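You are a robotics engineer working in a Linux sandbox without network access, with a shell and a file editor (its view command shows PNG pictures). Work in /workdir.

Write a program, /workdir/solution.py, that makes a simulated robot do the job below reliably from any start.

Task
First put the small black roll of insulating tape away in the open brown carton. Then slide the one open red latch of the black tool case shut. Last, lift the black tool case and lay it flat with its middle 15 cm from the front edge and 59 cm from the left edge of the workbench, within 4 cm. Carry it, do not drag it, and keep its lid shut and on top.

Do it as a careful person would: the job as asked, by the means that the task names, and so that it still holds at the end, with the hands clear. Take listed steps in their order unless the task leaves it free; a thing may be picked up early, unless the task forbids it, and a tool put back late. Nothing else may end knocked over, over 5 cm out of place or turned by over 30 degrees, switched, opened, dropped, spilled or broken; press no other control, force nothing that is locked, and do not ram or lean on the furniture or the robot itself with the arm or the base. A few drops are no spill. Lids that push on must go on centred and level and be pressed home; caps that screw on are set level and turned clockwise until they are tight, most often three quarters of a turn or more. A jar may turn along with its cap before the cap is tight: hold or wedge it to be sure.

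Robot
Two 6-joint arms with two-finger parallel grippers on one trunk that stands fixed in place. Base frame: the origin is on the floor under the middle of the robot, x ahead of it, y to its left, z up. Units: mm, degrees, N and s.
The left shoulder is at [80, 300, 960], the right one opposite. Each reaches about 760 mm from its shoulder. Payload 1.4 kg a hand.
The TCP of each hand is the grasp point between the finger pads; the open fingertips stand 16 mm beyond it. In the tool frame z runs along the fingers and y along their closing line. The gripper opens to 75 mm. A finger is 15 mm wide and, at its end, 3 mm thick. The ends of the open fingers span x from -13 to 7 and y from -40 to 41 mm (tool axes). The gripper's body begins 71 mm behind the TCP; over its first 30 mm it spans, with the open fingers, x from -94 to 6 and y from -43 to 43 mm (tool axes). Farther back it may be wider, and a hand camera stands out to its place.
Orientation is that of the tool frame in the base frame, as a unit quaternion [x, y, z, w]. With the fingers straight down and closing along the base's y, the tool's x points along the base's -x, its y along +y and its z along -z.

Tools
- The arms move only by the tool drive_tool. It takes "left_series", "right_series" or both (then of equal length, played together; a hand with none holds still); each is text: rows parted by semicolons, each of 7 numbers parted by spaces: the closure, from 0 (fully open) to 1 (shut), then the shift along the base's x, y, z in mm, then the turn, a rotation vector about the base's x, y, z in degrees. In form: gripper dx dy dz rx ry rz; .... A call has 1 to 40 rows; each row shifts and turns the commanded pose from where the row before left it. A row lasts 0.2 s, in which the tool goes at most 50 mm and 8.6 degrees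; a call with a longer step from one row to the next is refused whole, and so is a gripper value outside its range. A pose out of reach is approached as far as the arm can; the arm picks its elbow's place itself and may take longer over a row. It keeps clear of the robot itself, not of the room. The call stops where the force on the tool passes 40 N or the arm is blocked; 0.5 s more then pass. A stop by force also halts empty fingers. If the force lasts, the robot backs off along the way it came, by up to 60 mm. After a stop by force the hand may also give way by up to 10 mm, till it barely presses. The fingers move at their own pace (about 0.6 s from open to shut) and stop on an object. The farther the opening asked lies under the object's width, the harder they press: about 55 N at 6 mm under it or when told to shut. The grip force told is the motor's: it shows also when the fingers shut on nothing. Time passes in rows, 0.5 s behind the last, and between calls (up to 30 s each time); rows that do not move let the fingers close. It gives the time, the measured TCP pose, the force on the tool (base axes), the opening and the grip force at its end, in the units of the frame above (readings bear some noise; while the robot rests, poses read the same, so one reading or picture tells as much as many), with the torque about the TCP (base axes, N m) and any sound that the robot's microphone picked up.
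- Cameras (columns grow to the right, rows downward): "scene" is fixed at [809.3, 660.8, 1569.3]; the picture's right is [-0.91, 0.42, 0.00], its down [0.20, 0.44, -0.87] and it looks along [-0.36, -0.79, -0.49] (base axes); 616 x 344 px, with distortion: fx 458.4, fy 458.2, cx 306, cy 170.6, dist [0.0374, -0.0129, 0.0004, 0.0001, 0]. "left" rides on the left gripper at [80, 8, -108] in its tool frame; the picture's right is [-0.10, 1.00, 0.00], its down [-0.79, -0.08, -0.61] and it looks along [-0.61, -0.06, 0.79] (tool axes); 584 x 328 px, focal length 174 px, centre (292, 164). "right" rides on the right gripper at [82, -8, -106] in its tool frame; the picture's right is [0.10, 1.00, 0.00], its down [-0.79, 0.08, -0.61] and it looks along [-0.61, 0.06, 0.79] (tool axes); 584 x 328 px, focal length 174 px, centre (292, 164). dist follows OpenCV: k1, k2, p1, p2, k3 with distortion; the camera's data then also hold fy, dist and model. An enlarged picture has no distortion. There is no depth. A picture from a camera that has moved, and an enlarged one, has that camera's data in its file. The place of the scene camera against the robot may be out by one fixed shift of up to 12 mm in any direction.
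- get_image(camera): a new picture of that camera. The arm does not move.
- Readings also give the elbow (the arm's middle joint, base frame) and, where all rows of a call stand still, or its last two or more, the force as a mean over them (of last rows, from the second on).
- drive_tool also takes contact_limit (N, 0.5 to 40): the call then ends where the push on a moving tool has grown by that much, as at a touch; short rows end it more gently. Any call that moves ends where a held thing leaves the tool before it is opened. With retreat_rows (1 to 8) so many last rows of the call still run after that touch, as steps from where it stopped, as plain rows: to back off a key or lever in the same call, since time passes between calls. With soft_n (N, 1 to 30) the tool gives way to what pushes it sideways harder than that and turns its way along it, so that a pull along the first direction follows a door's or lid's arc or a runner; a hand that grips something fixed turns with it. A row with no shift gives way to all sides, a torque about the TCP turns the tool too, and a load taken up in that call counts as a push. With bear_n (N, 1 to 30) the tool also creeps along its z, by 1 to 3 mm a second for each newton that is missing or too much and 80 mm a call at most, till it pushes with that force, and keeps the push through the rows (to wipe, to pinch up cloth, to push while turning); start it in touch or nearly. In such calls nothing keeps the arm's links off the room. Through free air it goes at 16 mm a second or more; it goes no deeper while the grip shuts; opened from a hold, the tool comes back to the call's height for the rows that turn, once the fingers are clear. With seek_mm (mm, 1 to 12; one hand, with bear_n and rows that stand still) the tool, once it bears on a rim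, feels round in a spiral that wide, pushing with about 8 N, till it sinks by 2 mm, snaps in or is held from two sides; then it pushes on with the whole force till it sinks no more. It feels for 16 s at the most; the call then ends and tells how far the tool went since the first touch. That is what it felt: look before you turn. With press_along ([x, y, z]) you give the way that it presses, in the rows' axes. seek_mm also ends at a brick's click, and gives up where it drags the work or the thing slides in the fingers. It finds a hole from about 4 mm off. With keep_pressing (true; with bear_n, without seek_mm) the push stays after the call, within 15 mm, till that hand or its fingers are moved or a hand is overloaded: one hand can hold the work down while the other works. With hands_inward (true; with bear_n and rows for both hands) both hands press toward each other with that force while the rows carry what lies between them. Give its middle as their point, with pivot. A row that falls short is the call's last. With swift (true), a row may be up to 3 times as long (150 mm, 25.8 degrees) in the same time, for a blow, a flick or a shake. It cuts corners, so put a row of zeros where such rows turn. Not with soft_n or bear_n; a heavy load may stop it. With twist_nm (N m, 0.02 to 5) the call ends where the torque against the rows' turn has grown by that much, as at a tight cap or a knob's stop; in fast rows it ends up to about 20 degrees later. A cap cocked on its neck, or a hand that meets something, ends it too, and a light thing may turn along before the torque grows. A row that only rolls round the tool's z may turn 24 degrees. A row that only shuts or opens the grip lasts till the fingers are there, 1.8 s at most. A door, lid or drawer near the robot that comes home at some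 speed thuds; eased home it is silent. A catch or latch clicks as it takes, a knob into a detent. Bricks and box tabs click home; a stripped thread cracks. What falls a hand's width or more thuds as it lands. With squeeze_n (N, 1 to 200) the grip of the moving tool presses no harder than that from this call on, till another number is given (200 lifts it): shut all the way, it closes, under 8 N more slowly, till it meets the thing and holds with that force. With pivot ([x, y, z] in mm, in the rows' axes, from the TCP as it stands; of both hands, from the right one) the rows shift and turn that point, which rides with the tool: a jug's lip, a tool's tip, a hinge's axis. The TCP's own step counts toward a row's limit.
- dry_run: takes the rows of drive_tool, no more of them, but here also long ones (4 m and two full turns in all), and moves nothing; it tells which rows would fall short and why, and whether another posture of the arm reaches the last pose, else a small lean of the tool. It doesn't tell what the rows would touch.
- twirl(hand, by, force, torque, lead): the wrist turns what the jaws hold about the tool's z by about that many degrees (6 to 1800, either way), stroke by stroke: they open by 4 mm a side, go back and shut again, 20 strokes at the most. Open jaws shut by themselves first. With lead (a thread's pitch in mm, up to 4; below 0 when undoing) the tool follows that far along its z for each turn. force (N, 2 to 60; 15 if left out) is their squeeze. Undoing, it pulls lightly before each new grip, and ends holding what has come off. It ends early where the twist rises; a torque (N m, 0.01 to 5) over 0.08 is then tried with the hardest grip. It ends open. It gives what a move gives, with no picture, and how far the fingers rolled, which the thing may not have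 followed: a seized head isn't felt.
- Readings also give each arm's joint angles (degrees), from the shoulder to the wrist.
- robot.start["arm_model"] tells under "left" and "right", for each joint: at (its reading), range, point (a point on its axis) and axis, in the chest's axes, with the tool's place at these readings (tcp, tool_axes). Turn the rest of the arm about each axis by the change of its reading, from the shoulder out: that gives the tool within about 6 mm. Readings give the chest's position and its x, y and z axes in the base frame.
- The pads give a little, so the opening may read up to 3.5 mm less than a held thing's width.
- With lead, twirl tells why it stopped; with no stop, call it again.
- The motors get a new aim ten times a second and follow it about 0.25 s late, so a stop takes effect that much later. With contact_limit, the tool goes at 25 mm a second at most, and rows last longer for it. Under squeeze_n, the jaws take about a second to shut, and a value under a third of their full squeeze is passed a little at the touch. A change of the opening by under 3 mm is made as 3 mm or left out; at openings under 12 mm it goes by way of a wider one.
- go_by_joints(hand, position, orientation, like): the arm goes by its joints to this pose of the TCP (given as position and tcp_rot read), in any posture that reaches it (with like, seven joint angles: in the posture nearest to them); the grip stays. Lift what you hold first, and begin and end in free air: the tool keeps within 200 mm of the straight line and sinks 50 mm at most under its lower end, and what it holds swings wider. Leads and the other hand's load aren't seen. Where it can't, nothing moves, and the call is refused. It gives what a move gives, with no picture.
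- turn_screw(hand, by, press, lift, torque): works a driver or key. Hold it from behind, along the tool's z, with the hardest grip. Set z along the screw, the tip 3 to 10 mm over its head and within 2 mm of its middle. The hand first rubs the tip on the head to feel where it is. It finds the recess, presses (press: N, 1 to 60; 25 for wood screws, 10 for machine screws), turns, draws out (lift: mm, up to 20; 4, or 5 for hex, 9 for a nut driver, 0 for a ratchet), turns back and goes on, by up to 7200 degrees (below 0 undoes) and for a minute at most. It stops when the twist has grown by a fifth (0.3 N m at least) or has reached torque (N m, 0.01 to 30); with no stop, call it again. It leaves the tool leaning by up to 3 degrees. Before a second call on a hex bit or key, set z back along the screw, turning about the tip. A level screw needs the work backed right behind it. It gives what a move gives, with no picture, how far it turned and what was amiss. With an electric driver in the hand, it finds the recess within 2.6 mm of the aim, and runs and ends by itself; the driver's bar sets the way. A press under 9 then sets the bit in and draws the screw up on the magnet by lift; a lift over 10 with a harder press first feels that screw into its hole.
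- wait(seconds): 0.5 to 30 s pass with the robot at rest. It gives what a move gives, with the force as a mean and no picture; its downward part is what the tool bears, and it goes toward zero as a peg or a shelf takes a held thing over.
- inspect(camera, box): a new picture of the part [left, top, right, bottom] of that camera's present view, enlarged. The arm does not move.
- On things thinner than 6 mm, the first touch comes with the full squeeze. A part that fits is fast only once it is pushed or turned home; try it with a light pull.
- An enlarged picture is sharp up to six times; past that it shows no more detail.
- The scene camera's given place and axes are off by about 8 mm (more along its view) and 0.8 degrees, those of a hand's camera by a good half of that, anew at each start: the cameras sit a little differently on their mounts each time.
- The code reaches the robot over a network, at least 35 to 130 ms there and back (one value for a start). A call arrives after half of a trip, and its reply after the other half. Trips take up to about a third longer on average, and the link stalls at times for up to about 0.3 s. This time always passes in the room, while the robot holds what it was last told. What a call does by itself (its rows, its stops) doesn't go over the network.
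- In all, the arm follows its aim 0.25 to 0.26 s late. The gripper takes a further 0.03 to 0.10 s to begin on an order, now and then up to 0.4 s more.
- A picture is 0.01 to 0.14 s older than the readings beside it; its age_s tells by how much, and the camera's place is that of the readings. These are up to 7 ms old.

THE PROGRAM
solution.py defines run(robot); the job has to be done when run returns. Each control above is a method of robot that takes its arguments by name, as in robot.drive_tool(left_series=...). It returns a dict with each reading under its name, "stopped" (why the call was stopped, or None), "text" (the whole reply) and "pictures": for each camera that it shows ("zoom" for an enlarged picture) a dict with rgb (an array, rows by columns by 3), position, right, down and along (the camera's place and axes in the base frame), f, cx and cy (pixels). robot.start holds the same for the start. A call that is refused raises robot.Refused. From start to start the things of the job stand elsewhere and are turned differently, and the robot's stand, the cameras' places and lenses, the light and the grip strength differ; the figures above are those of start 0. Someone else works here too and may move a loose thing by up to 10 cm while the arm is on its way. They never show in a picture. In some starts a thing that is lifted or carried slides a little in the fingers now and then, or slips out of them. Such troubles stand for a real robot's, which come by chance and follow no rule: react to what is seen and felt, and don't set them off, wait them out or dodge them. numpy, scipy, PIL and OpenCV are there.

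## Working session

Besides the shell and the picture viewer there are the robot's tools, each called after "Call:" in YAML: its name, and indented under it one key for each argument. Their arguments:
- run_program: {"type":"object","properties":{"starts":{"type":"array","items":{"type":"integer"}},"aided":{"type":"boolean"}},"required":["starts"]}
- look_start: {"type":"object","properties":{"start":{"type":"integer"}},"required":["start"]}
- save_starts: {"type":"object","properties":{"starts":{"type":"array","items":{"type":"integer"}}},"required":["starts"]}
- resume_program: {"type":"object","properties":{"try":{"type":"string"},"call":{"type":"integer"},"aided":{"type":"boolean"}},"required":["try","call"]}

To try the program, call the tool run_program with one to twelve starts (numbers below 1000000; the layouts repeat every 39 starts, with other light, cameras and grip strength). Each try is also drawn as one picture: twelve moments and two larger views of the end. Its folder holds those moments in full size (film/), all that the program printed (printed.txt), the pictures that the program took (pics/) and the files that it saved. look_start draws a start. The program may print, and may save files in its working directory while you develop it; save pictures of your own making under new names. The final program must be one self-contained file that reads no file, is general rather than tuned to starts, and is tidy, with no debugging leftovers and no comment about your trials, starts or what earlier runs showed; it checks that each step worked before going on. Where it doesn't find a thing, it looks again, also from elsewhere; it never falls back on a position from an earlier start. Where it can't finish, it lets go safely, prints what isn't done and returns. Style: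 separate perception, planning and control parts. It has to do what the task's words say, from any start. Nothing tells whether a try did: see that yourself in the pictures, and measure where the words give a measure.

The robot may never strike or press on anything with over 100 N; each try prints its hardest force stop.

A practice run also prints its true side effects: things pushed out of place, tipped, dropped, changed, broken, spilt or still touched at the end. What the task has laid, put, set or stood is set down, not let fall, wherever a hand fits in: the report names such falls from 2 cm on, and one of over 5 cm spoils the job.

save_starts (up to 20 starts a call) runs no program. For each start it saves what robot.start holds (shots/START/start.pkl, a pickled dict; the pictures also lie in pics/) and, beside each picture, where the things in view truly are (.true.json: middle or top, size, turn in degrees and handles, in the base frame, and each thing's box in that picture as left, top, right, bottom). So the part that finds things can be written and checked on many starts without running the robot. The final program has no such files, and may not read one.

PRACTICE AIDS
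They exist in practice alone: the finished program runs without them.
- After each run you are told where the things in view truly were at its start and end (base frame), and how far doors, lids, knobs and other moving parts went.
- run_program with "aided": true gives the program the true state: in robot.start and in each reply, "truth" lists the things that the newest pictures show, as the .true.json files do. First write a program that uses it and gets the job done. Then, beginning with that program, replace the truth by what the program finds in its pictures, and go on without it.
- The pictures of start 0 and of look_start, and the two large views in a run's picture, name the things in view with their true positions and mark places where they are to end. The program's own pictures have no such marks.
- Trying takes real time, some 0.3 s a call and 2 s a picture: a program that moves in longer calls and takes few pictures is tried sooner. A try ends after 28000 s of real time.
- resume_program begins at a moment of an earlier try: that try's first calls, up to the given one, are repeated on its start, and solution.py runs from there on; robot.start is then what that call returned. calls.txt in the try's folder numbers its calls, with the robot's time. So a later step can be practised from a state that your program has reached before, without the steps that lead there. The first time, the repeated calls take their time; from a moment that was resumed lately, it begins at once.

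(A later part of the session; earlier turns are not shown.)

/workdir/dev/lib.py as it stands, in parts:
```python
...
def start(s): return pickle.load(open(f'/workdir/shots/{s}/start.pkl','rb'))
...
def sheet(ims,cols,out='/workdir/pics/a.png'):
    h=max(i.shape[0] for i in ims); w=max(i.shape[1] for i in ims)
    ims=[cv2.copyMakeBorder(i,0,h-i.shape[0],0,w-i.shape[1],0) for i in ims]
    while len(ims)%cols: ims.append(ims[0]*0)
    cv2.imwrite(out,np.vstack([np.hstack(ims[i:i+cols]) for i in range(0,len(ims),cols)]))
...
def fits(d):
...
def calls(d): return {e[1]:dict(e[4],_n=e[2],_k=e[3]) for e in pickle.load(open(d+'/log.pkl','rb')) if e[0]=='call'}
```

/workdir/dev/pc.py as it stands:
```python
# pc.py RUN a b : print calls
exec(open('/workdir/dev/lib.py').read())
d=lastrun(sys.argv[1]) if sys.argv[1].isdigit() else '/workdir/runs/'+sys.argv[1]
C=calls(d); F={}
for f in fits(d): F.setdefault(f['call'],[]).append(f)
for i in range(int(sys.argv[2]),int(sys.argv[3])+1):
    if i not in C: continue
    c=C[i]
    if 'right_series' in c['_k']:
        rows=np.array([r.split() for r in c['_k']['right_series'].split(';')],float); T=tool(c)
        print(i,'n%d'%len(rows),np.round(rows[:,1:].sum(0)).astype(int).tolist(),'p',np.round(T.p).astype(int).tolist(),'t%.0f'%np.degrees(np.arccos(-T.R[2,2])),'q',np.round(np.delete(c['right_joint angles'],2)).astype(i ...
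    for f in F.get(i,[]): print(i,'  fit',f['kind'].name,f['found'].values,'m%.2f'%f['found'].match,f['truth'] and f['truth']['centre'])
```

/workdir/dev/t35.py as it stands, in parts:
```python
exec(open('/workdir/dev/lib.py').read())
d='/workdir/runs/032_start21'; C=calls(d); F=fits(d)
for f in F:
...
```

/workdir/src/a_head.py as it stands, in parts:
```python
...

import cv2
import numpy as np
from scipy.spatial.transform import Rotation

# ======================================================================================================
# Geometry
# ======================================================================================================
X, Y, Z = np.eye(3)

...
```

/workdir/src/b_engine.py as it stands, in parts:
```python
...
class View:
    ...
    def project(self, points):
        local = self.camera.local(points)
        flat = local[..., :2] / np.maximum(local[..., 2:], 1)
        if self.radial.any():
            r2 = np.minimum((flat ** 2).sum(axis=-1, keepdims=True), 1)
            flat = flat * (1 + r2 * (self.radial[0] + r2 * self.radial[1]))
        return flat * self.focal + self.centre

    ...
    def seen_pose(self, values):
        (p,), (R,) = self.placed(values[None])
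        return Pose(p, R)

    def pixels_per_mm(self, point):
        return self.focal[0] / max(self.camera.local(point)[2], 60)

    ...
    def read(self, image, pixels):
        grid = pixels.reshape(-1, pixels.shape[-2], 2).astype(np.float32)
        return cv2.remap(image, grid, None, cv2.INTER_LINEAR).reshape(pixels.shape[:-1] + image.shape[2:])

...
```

View /workdir/pics/a.png

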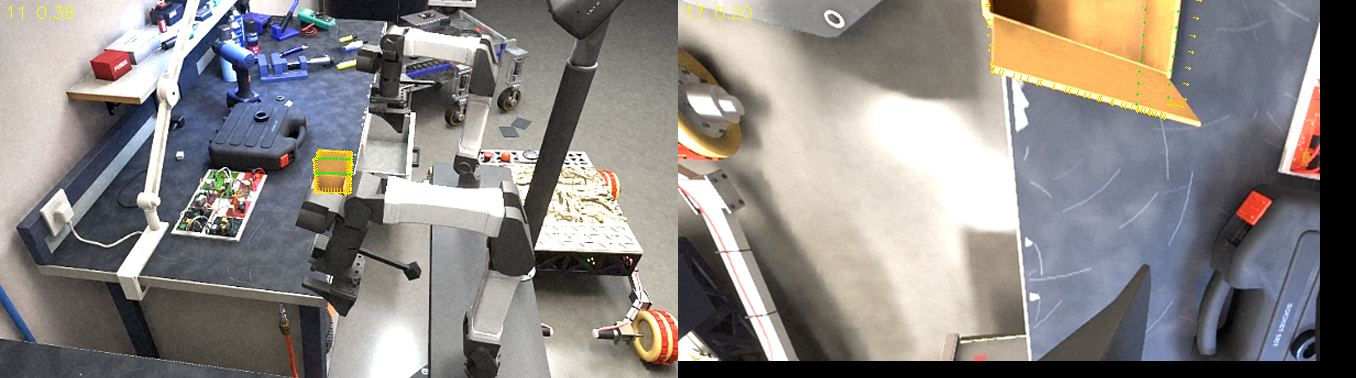

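```bash
cd /workdir; python3 dev/t32.py runs/032_*; python3 dev/pc.py 032_start7 78 100 | cut -c1-135;  python3 dev/pc.py 032_start21 123 180 | grep -E "fit latch|n1[0-9] .*w 0.0" | cut -c1-135
```

```text
032_start12 81 az-23 t60 r-35 tip [[7, 0, 6], [-39, -15, 10]] F w2 n0 z-0 aim [-56 -15] slide 26->22 case [ 1. -1.] None
032_start12 95 az-24 t60 r-35 tip [[7, 0, 6], [-32, -9, 3]] F w6 n2 z-0 aim [-54 -17] slide 22->-0 case [0. 0.] click
032_start21 124 az-8 t60 r-35 tip [[5, 0, 3], [-35, -13, 3]] F w6 n-2 z0 aim [-57 -18] slide 26->26 case [ 0. -1.] None
032_start21 141 az-9 t60 r-35 tip [[7, 1, 5], [-35, -16, 6]] F w6 n-2 z-1 aim [-61 -21] slide 26->26 case [ 1. -1.] None
032_start21 157 az-16 t60 r-35 tip [[7, -1, 7], [-35, -16, 3]] F w4 n1 z-2 aim [-59 -22] slide 26->23 case [1. 0.] None
032_start21 173 az-16 t60 r-35 tip [[5, 0, 6], [-36, -14, 0]] F w6 n1 z0 aim [-60 -25] slide 23->1 case [ 4. -3.] click
032_start37 75 az-0 t20 r-66 tip [[5, 1, 7], [-31, -3, 1]] F w8 n-2 z4 aim [-54 -24] slide 26->-0 case [0. 0.] click
/032_start7 80 az-9 t55 r-35 tip [[6, 0, 5], [-32, -13, 8]] F w5 n2 z0 aim [-53 -17] slide 26->25 case [ 1. -1.] None
/032_start7 93 az-9 t55 r-35 tip [[6, -1, 5], [-25, -7, 6]] F w4 n4 z1 aim [-52 -20] slide 25->2 case [0. 0.] None
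78 n1 [4, 2, 3, 0, 0, 0] p [488, -301, 946] t54 q [8, 4, 125, 0, 104, -24] F [-6, -1, -2] w 0.0  
79 n1 [2, 0, 3, 0, 0, 0] p [490, -301, 948] t54 q [8, 4, 124, 0, 104, -24] F [-3, 0, -1] w 0.0  
80 n16 [-14, -55, 10, -3, -2, -5] p [480, -339, 952] t55 q [2, 1, 127, -2, 102, -27] F [1, 5, 0] w 0.0  
81 n1 [-5, 22, -7, 3, 2, 4] p [477, -332, 952] t54 q [2, 0, 128, -1, 100, -27] F [6, 0, 1] w 0.0  
82 n4 [-17, 31, 37, 0, 0, 0] p [457, -302, 984] t53 q [8, -6, 125, 10, 104, -24] F [0, 0, -4] w 0.0  
83 n36 [-7, -111, 144, 27, 13, -32] p [449, -412, 1136] t35 q [-16, 17, 52, 76, 91, 0] F [-8, 3, -7] w 0.0  
84   fit tool case [ 620.3 -443.9  931.2   -2.2   -0.3    0.7   -0.2] m0.33 [614.0, -436.0, 919.0]
85   fit latch [ 515.7 -310.3  932.2   -2.2   -0.3    0.6   -0.1] m0.41 [511.0, -310.0, 938.0]
86 n4 [0, 0, 0, 0, 0, 0] p [449, -412, 1136] t35 q [-16, 17, 52, 76, 91, 0] F [-4, 2, -4] w 0.0  
87 n36 [32, 122, -155, -33, -13, 27] p [482, -290, 982] t54 q [10, -1, 121, 7, 106, -23] F [-3, -2, -1] w 0.0  
88   fit latch [ 503.5 -307.7  940.1   -2.2    0.5    0.7   -0.4] m0.47 [511.0, -310.0, 938.0]
89 n3 [-2, -4, -28, 0, 0, 0] p [480, -293, 956] t54 q [9, 1, 126, 1, 105, -24] F [1, 0, 2] w 0.0  
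90   fit latch [ 502.6 -310.5  939.2   -2.4    0.6    0.7   -0.8] m0.42 [511.0, -310.0, 938.0]
91 n2 [9, -10, -6, 0, 0, -1] p [485, -305, 942] t53 q [7, 4, 125, 0, 104, -24] F [-8, 1, -1] w 0.0  
92 n1 [5, 1, 7, 0, -1, 0] p [490, -304, 948] t54 q [7, 4, 124, -1, 104, -24] F [-6, -2, -1] w 0.0  
93 n17 [-11, -55, 13, -3, -3, -5] p [478, -333, 949] t54 q [2, 0, 128, -2, 100, -27] F [-1, 6, 1] w 0.0  
94 n2 [-11, 32, -14, 3, 3, 5] p [473, -327, 949] t54 q [3, -1, 129, -2, 100, -27] F [6, -1, 1] w 0.0  
95 n4 [-13, 24, 40, 0, 0, 0] p [459, -303, 983] t54 q [8, -6, 125, 8, 104, -24] F [2, 0, -2] w 0.0  
96 n37 [-8, -112, 145, 27, 14, -32] p [450, -413, 1137] t35 q [-16, 18, 50, 78, 91, 0] F [4, -2, 5] w 0.0  
97 n1 [1, -1, -9, 1, 0, 0] p [451, -415, 1125] t33 q [-16, 18, 52, 76, 90, 0] F [-6, 3, -7] w 0.0  
98   fit tool case [ 619.9 -443.5  931.3   -2.3   -0.4    0.7   -0. ] m0.32 [614.0, -436.0, 919.0]
99   fit latch [ 504.6 -329.1  931.7   -2.3   -0.4    0.7    0. ] m0.45 [500.0, -330.0, 938.0]
100 n18 [69, -51, 44, 53, -24, -75] p [519, -466, 1172] t42 q [-27, 23, 45, 70, 83, 87] F [-5, 3, -5] w 0.0  
124 n16 [-14, -59, 7, -3, -1, -5] p [574, -290, 954] t64 q [9, 18, 113, -14, 108, -24] F [5, 4, 0] w 0.0  
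131   fit latch [ 612.9 -262.1  941.4   -1.8    0.2   -3.5   -0.2] m0.46 [611.0, -259.0, 938.0]
135   fit latch [ 597.1 -255.   950.6   -1.9    1.5   -3.1   -0.8] m0.46 [611.0, -259.0, 938.0]
138   fit latch [ 596.7 -256.   948.9   -2.     1.7   -3.1   -1. ] m0.43 [611.0, -259.0, 938.0]
141 n17 [-14, -64, 10, -3, -2, -6] p [575, -292, 957] t63 q [9, 18, 112, -12, 108, -24] F [5, 4, -1] w 0.0  
147   fit latch [ 610.7 -267.1  943.1   -1.6    0.4   -3.5    0.1] m0.47 [610.0, -262.0, 938.0]
150   fit latch [ 597.2 -256.8  949.8   -1.7    1.3   -3.1   -0.6] m0.45 [610.0, -262.0, 938.0]
154   fit latch [ 596.3 -256.4  948.3   -1.8    1.5   -3.1   -0.8] m0.45 [610.0, -262.0, 938.0]
157 n17 [-12, -63, 12, -3, -2, -6] p [575, -290, 954] t63 q [11, 21, 109, -10, 116, -19] F [1, 5, -2] w 0.0  
163   fit latch [ 611.9 -268.8  940.3   -1.4    0.3   -3.7    0.2] m0.43 [609.0, -265.0, 938.0]
167   fit latch [ 596.2 -259.9  950.    -1.5    1.5   -3.2   -0.6] m0.45 [609.0, -265.0, 938.0]
170   fit latch [ 595.5 -260.   948.4   -1.6    1.6   -3.2   -0.8] m0.44 [609.0, -265.0, 938.0]
173 n18 [-10, -65, 15, -3, -3, -6] p [572, -293, 951] t62 q [10, 20, 110, -9, 115, -20] F [2, 5, 0] w 0.0  
179   fit latch [ 601.9 -294.8  940.8   -0.3    0.1   -3.6    0.6] m0.56 [600.0, -291.0, 938.0]
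180 n18 [72, -46, 49, 66, -19, -66] p [593, -424, 1171] t50 q [-20, 30, 42, 58, 82, 88] F [2, 0, 3] w 0.0  
```

```bash
cd /workdir; python3 - <<'E'
exec(open('/workdir/dev/lib.py').read())
ims=[]
for d,cs in (('032_start21',(110,114,119)),('032_start12',None),('032_start37',None)):
    L=[f for f in fits('/workdir/runs/'+d) if f['kind'].name=='latch']
    L=[f for f in L if f['call'] in cs] if cs else [L[0],L[2],L[3]]
    for f in L:
        v=f['view']; p=v.project(v.seen_pose(f['found'].values).p); r=int(42*v.pixels_per_mm(f['found'].p))
        im=cv2.getRectSubPix(v.rgb[...,::-1].copy(),(2*r,int(1.5*r)),tuple(map(float,p)))
        im=255*(im/255)**0.55
        ims.append(cv2.resize(im.astype(np.uint8),(400,300),interpolation=cv2.INTER_CUBIC))
sheet(ims,3)
E
```

```text
(no output)
```

View /workdir/pics/a.png

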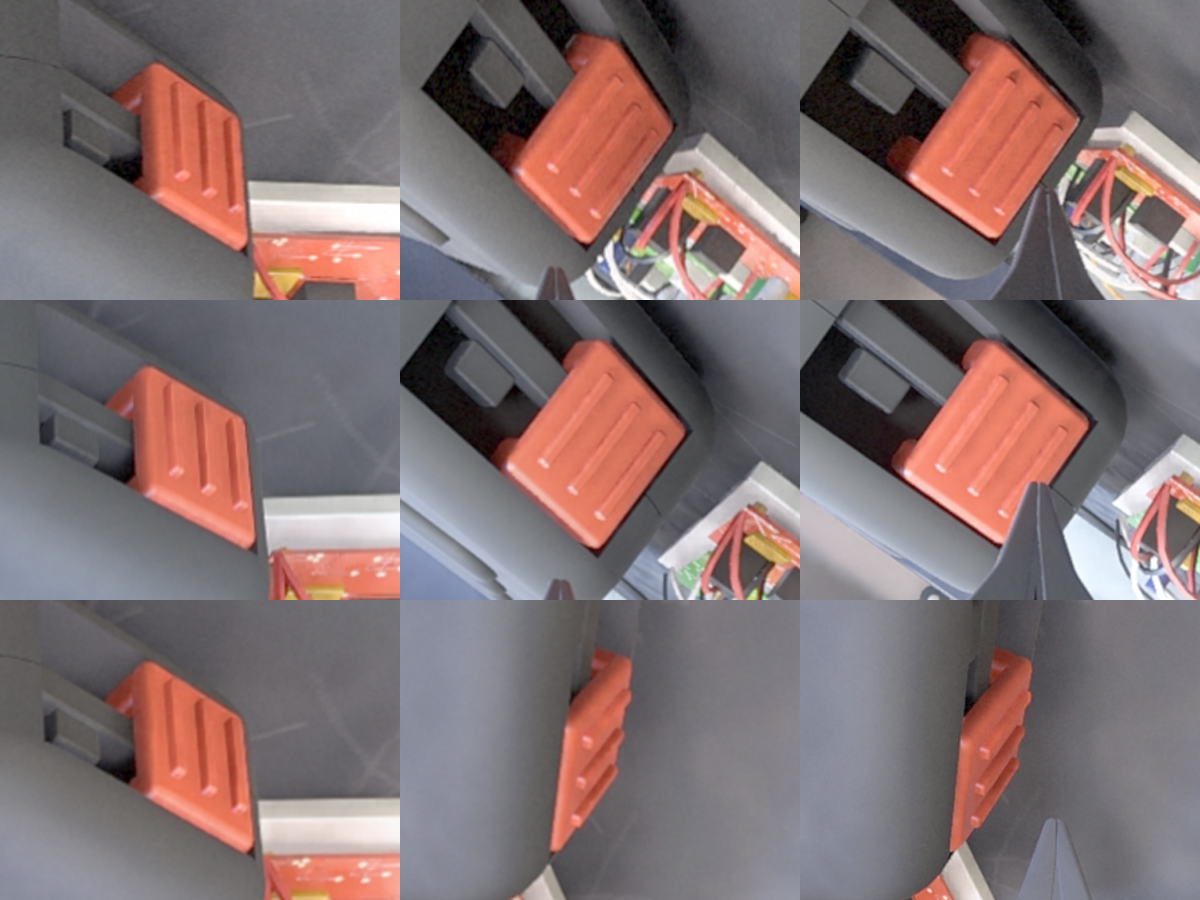

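```bash
cd /workdir; cat > solution.py <<'E'
import numpy as np
way=np.array([.5,.866,0]); n=np.array([-.866,.5,0])
def rows(v,k): return ';'.join(['1 %.2f %.2f %.2f 0 0 0'%tuple(v)]*k)
def run(robot):
    p0=np.array(robot.start['right_position'])
    def show(tag,r):
        T={t['name']:t for t in robot.get_image(camera='right')['truth']}
        d=np.array(r['right_position'])-p0; f=np.array(r['right_ft_force'])
        print(tag,'t%.1f'%r['clock'],'d %.1f %.1f %.1f'%(d@way,d@n,d[2]),'F %.0f %.0f'%(f@way,f@n),T['left case latch'].get('now'),T['tool case']['centre'][:2],r.get('heard'),r.get('stopped'),[k for k in r if 'press' in k or 'bear' in k or 'cre' in k])
    o=dict(bear_n=2,press_along=list(-n))
    r=robot.drive_tool(right_series=rows(0*n,10),**o); show('press',r); print(r['text'][:400])
    for i in range(4):
        r=robot.drive_tool(right_series=rows(-3*way,5),**o); show('stroke',r)
        if r.get('heard'): break
E
```

```text
(no output)
```

Call:
resume_program:
  try: "032_start21"
  call: 123
  aided: true

```text
start 21: the program ran to its end; ended at 255 s after 10 calls; force stops 1, the hardest at 40 N; side effects: carton side flap was changed; case latch l is still touched; insulating tape roll was let fall 3 cm into its place; picture: runs/033_start21/film.png
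truly, at the start (base frame, mm): insulating tape roll middle [720.0, -420.0, 984.0], turned -90.0 degrees; small carton middle [447.0, -116.0, 934.0], turned 179.0 degrees; left case latch middle [611.0, -258.0, 938.0], slid to 26.0 (shut 0.0, open 26.0); tool case middle [713.0, -385.0, 919.0], turned -90.0 degrees; workbench top top [730.0, -660.0, 900.0], turned -90.0 degrees; back carton flap middle [446.0, -180.0, 1001.0], turned to -0.0 degrees (shut -100.0, open 104.0); side carton flap middle [400.0, -115.0, 986.0], turned to 0.0 degrees (shut -130.0, open 80.0); cable scrap middle [672.0, 471.0, 904.0], turned -50.0 degrees; right case latch middle [598.0, -489.0, 938.0], slid to 0.0 (shut 0.0, open 26.0); cable scrap middle [733.0, 490.0, 904.0], turned -90.0 degrees; tool case lid middle [715.0, -385.0, 962.0], turned to -0.0 degrees (shut 0.0, open 175.0)
truly, at the end (base frame, mm): small carton middle [447.0, -113.0, 934.0], turned 178.0 degrees; left case latch middle [598.0, -283.0, 938.0], slid to -0.0 (shut 0.0, open 26.0); tool case middle [713.0, -387.0, 919.0], turned -90.0 degrees; workbench top top [730.0, -660.0, 900.0], turned -90.0 degrees; back carton flap middle [443.0, -199.0, 951.0], turned to -98.6 degrees (shut -100.0, open 104.0); tool case lid middle [715.0, -387.0, 962.0], turned to -0.0 degrees (shut 0.0, open 175.0); side carton flap middle [396.0, -111.0, 986.0], turned to -11.0 degrees (shut -130.0, open 80.0); wired control panel middle [746.0, -83.0, 922.0], turned -90.0 degrees; terminal block middle [950.0, -279.0, 907.0], turned -72.0 degrees; cable scrap middle [672.0, 471.0, 904.0], turned -50.0 degrees; drill battery middle [838.0, -597.0, 922.0], turned -123.0 degrees; lamp lower arm middle [880.0, -117.0, 1137.0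], turned to -0.0 degrees (shut -3.0, open 45.0); cordless drill middle [850.0, -597.0, 1040.0], turned -123.0 degrees; ball bearing middle [730.0, -686.0, 905.0], turned -90.0 degrees
truly, parts that move: left case latch slides from 0 (shut) to 26 (open) mm: 26 at the start, -0 to 26 on the way, -0 at the end; back carton flap turns from -100 (shut) to 104 (open) degrees: -0 at the start, -98.6 to 28 on the way, -98.6 at the end; side carton flap turns from -130 (shut) to 80 (open) degrees: 0 at the start, -11 to 1.4 on the way, -11 at the end; right case latch slides from 0 (shut) to 26 (open) mm: 0 at the start, 0 to 0 on the way, 0 at the end; tool case lid turns from 0 (shut) to 175 (open) degrees: -0 at the start, -0 to -0 on the way, -0 at the end; lamp upper arm turns from -30 (shut) to 50 (open) degrees: -0 at the start, -0 to -0 on the way, -0 at the end; lamp lower arm turns from -3 (shut) to 45 (open) degrees: -0 at the start, -0 to -0 on the way, -0 at the end; drill chuck turns from 0 (shut) to 360 (open) degrees: -0 at the start, -0 to -0 on the way, -0 at the end
press t248.6 d 1.3 -5.7 -5.5 F -3 7 26.0 [713.0, -385.0] None None []
clock: 248.6
left_position: [342.2, 300.1, 1048.5]
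left_tcp_rot: [0.0, 0.986, 0.001, 0.169]
left_ft_force: [-0.2, 0.4, 0.3]
left_mean force: [0.0, 0.15, -0.02]
left_wrist_torque: [-0.02, -0.02, -0.03]
left_gripper_width: 75.1
left_grasp_force: 0.1
left_joint angles: [0.1, -4.3, 0.0, 92.8, 72.0, 90.1, 0.0]
left_elbow: [60.0, 300.1, 1223.0]
right_position: [589.5, -251.1, 948.9]
right_tcp_rot: [-0.1
stroke t250.3 d -0.3 -7.5 -9.0 F 5 3 26.0 [713.0, -385.0] None None []
stroke t252.0 d -6.1 -7.8 -13.3 F 8 -1 25.0 [713.0, -385.0] None None []
stroke t253.6 d -24.8 -7.8 -13.6 F 7 -1 5.9 [713.0, -385.0] None None []
stroke t255.3 d -44.6 -9.4 -16.5 F 5 0 -0.0 [713.0, -387.0] click None []
```

```bash
cd /workdir; python3 - <<'E'
exec(open('/workdir/dev/lib.py').read())
C=calls('/workdir/runs/032_start21')
rows=C[124]['_k']['right_series'].split(';')
for r in rows[:1]+rows[-1:]: print(r)
open('solution.py','w').write('''
import numpy as np
ROWS=%r
way=np.array([.5,.866,0]); n=np.array([-.866,.5,0])
def run(robot):
    p0=np.array(robot.start['right_position'])
    def show(tag,r):
        T={t['name']:t for t in robot.get_image(camera='right')['truth']}
        d=np.array(r['right_position'])-p0; f=np.array(r['right_ft_force'])
        print(tag,'t%%.1f'%%r['clock'],'d %%.1f %%.1f %%.1f'%%(d@way,d@n,d[2]),'F %%.0f %%.0f'%%(f@way,f@n),T['left case latch'].get('now'),T['tool case']['centre'][:2],r.get('heard'),r.get('stopped'))
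    o=dict(bear_n=2,press_along=list(-n))
    k=[i for i,r in enumerate(ROWS) if r.strip()!=ROWS[0].strip()][0]
    r=robot.drive_tool(right_series=';'.join(ROWS[:k]+['1 0 0 0 0 0 0']*6+ROWS[k:]),**o); show('stroke',r); print(r['text'][r['text'].index('right_ft'):])
    R=np.array([x.split() for x in ROWS],float); back=-R[:,1:].sum(0); back[:3]+=-34*way+20*n
    r=robot.drive_tool(right_series=';'.join(['1 '+' '.join('%%.2f'%%x for x in back/5)]*5)); show('back -34 +20',r)
    r=robot.drive_tool(right_series=';'.join(['1 '+' '.join('%%.2f'%%x for x in 6*n+[0,0,8])+' 0 0 0']*5)); show('back -34 +50 +40',r)
    r=robot.go_by_joints(hand='right',position=r['right_position'],orientation=r['right_tcp_rot']); show('same',r)
'''%rows)
E
```

```text
1.000 2.134 -2.787 2.602 -0.101 -0.595 -0.427
 1.000 -2.253 -4.098 -0.559 -0.191 0.173 -0.293
```

Call:
resume_program:
  try: "032_start21"
  call: 123
  aided: true

```text
start 21: the program ran to its end; ended at 255 s after 8 calls; force stops 0; side effects: carton side flap was changed; insulating tape roll was let fall 3 cm into its place; picture: runs/034_start21/film.png
truly, at the start (base frame, mm): insulating tape roll middle [720.0, -420.0, 984.0], turned -90.0 degrees; small carton middle [447.0, -116.0, 934.0], turned 179.0 degrees; left case latch middle [611.0, -258.0, 938.0], slid to 26.0 (shut 0.0, open 26.0); tool case middle [713.0, -385.0, 919.0], turned -90.0 degrees; workbench top top [730.0, -660.0, 900.0], turned -90.0 degrees; back carton flap middle [446.0, -180.0, 1001.0], turned to -0.0 degrees (shut -100.0, open 104.0); side carton flap middle [400.0, -115.0, 986.0], turned to 0.0 degrees (shut -130.0, open 80.0); cable scrap middle [672.0, 471.0, 904.0], turned -50.0 degrees; right case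 latch middle [598.0, -489.0, 938.0], slid to 0.0 (shut 0.0, open 26.0); cable scrap middle [733.0, 490.0, 904.0], turned -90.0 degrees; tool case lid middle [715.0, -385.0, 962.0], turned to -0.0 degrees (shut 0.0, open 175.0)
truly, at the end (base frame, mm): small carton middle [447.0, -113.0, 934.0], turned 178.0 degrees; left case latch middle [609.0, -264.0, 938.0], slid to 24.5 (shut 0.0, open 26.0); tool case middle [714.0, -388.0, 919.0], turned -89.0 degrees; workbench top top [730.0, -660.0, 900.0], turned -90.0 degrees; back carton flap middle [443.0, -199.0, 951.0], turned to -98.6 degrees (shut -100.0, open 104.0); side carton flap middle [396.0, -111.0, 986.0], turned to -11.0 degrees (shut -130.0, open 80.0); tool case lid middle [716.0, -388.0, 962.0], turned to -0.0 degrees (shut 0.0, open 175.0); wired control panel middle [746.0, -83.0, 922.0], turned -90.0 degrees; lamp lower arm middle [880.0, -117.0, 1137.0], turned to -0.0 degrees (shut -3.0, open 45.0); terminal block middle [950.0, -279.0, 907.0], turned -72.0 degrees
truly, parts that move: left case latch slides from 0 (shut) to 26 (open) mm: 26 at the start, 24.5 to 26 on the way, 24.5 at the end; back carton flap turns from -100 (shut) to 104 (open) degrees: -0 at the start, -98.6 to -0 on the way, -98.6 at the end; side carton flap turns from -130 (shut) to 80 (open) degrees: 0 at the start, -11 to 0 on the way, -11 at the end; right case latch slides from 0 (shut) to 26 (open) mm: 0 at the start, 0 to 0 on the way, 0 at the end; tool case lid turns from 0 (shut) to 175 (open) degrees: -0 at the start, -0 to -0 on the way, -0 at the end; lamp lower arm turns from -3 (shut) to 45 (open) degrees: -0 at the start, -0 to -0 on the way, -0 at the end; lamp swivel turns from -100 (shut) to 5 (open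) degrees: -0 at the start, -0 to -0 on the way, -0 at the end
stroke t251.0 d -40.2 -17.4 -6.9 F 7 -3 24.5 [714.0, -387.0] None None
right_ft_force: [5.8, 4.7, -1.0]
right_wrist_torque: [0.01, 0.08, -0.07]
right_gripper_width: 0.0
right_grasp_force: 17.8
right_joint angles: [8.0, 20.0, 0.0, 110.9, -11.9, 106.6, -24.5]
right_elbow: [169.0, -284.8, 1207.9]
right joints allow a turn about the tool's z of: [140.0, -90.0]
chest position: [0.1, 0.0, 959.8]
chest axes: [[1.0, 0.0, 0.0], [0.0, 1.0, -0.0001], [0.0, 0.0001, 1.0]]
stops so far: 1, the hardest at 40 N
back -34 +20 t252.7 d -36.3 6.7 -4.1 F 3 -5 24.5 [714.0, -388.0] None None
back -34 +50 +40 t254.4 d -35.4 36.3 38.0 F 2 -3 24.5 [714.0, -388.0] None None
same t255.2 d -35.8 35.9 37.5 F 1 0 24.5 [714.0, -388.0] None None
```

```bash
cd /workdir; python3 - <<'E'
s=open('solution.py').read()
i=s.index("    r=robot.drive_tool(right_series=';'.join(ROWS[:k]")
s=s[:i]+'''    import cv2
    def pic(i):
        p=robot.inspect(camera='right',box=[220,90,380,180])['pictures']['zoom']; cv2.imwrite('z%d.png'%i,np.asarray(p['rgb'])[...,::-1])
    pic(0)
    r=robot.drive_tool(right_series=';'.join(ROWS[:k])); show('press',r); pic(1)
    r=robot.drive_tool(right_series=';'.join(ROWS[k:k+4])); show('s',r); pic(2)
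    r=robot.drive_tool(right_series=';'.join(ROWS[k+4:k+6])); show('s',r); pic(3)
'''
open('solution.py','w').write(s)
E
```

```text
(no output)
```

Call:
resume_program:
  try: "032_start21"
  call: 123
  aided: true

```text
start 21: the program ran to its end; ended at 251 s after 10 calls; force stops 0; side effects: carton side flap was changed; case lid is still touched; insulating tape roll was let fall 3 cm into its place; picture: runs/035_start21/film.png
truly, at the start (base frame, mm): insulating tape roll middle [720.0, -420.0, 984.0], turned -90.0 degrees; small carton middle [447.0, -116.0, 934.0], turned 179.0 degrees; left case latch middle [611.0, -258.0, 938.0], slid to 26.0 (shut 0.0, open 26.0); tool case middle [713.0, -385.0, 919.0], turned -90.0 degrees; workbench top top [730.0, -660.0, 900.0], turned -90.0 degrees; back carton flap middle [446.0, -180.0, 1001.0], turned to -0.0 degrees (shut -100.0, open 104.0); side carton flap middle [400.0, -115.0, 986.0], turned to 0.0 degrees (shut -130.0, open 80.0); cable scrap middle [672.0, 471.0, 904.0], turned -50.0 degrees; right case latch middle [598.0, -489.0, 938.0], slid to 0.0 (shut 0.0, open 26.0); cable scrap middle [733.0, 490.0, 904.0], turned -90.0 degrees; tool case lid middle [715.0, -385.0, 962.0], turned to -0.0 degrees (shut 0.0, open 175.0)
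truly, at the end (base frame, mm): small carton middle [447.0, -113.0, 934.0], turned 178.0 degrees; left case latch middle [612.0, -259.0, 938.0], slid to 25.8 (shut 0.0, open 26.0); tool case middle [714.0, -385.0, 919.0], turned -90.0 degrees; workbench top top [730.0, -660.0, 900.0], turned -90.0 degrees; back carton flap middle [443.0, -199.0, 951.0], turned to -98.6 degrees (shut -100.0, open 104.0); tool case lid middle [716.0, -385.0, 962.0], turned to -0.0 degrees (shut 0.0, open 175.0); side carton flap middle [396.0, -111.0, 986.0], turned to -11.0 degrees (shut -130.0, open 80.0); wired control panel middle [746.0, -83.0, 922.0], turned -90.0 degrees; terminal block middle [950.0, -279.0, 907.0], turned -72.0 degrees; lamp lower arm middle [880.0, -117.0, 1137.0], turned to -0.0 degrees (shut -3.0, open 45.0); drill battery middle [838.0, -597.0, 922.0], turned -123.0 degrees; cordless drill middle [850.0, -597.0, 1040.0], turned -123.0 degrees; ball bearing middle [730.0, -686.0, 905.0], turned -90.0 degrees; mains lead middle [1011.0, -177.0, 903.0]; lamp swivel middle [878.0, 49.0, 1002.0], turned to -0.0 degrees (shut -100.0, open 5.0)
truly, parts that move: left case latch slides from 0 (shut) to 26 (open) mm: 26 at the start, 25.8 to 26 on the way, 25.8 at the end; back carton flap turns from -100 (shut) to 104 (open) degrees: -0 at the start, -98.6 to -0 on the way, -98.6 at the end; side carton flap turns from -130 (shut) to 80 (open) degrees: 0 at the start, -11 to 0 on the way, -11 at the end; right case latch slides from 0 (shut) to 26 (open) mm: 0 at the start, 0 to 0 on the way, 0 at the end; tool case lid turns from 0 (shut) to 175 (open) degrees: -0 at the start, -0 to -0 on the way, -0 at the end; lamp lower arm turns from -3 (shut) to 45 (open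) degrees: -0 at the start, -0 to -0 on the way, -0 at the end; lamp swivel turns from -100 (shut) to 5 (open) degrees: -0 at the start, -0 to -0 on the way, -0 at the end
press t247.8 d -4.3 -4.4 1.8 F -1 6 26.0 [713.0, -385.0] None None
s t249.3 d -15.9 -4.9 -5.3 F 7 -1 25.8 [713.0, -385.0] None None
s t250.4 d -31.1 -12.5 -1.1 F 4 -1 25.8 [714.0, -385.0] None None
```

```bash
cd /workdir; python3 - <<'E'
import cv2,numpy as np
ims=[(255*(cv2.imread(f'runs/035_start21/z{i}.png')/255)**.55).astype(np.uint8) for i in range(4)]
cv2.imwrite('pics/a.png',np.vstack([np.hstack(ims[:2]),np.hstack(ims[2:])]))
E
```

```text
(no output)
```

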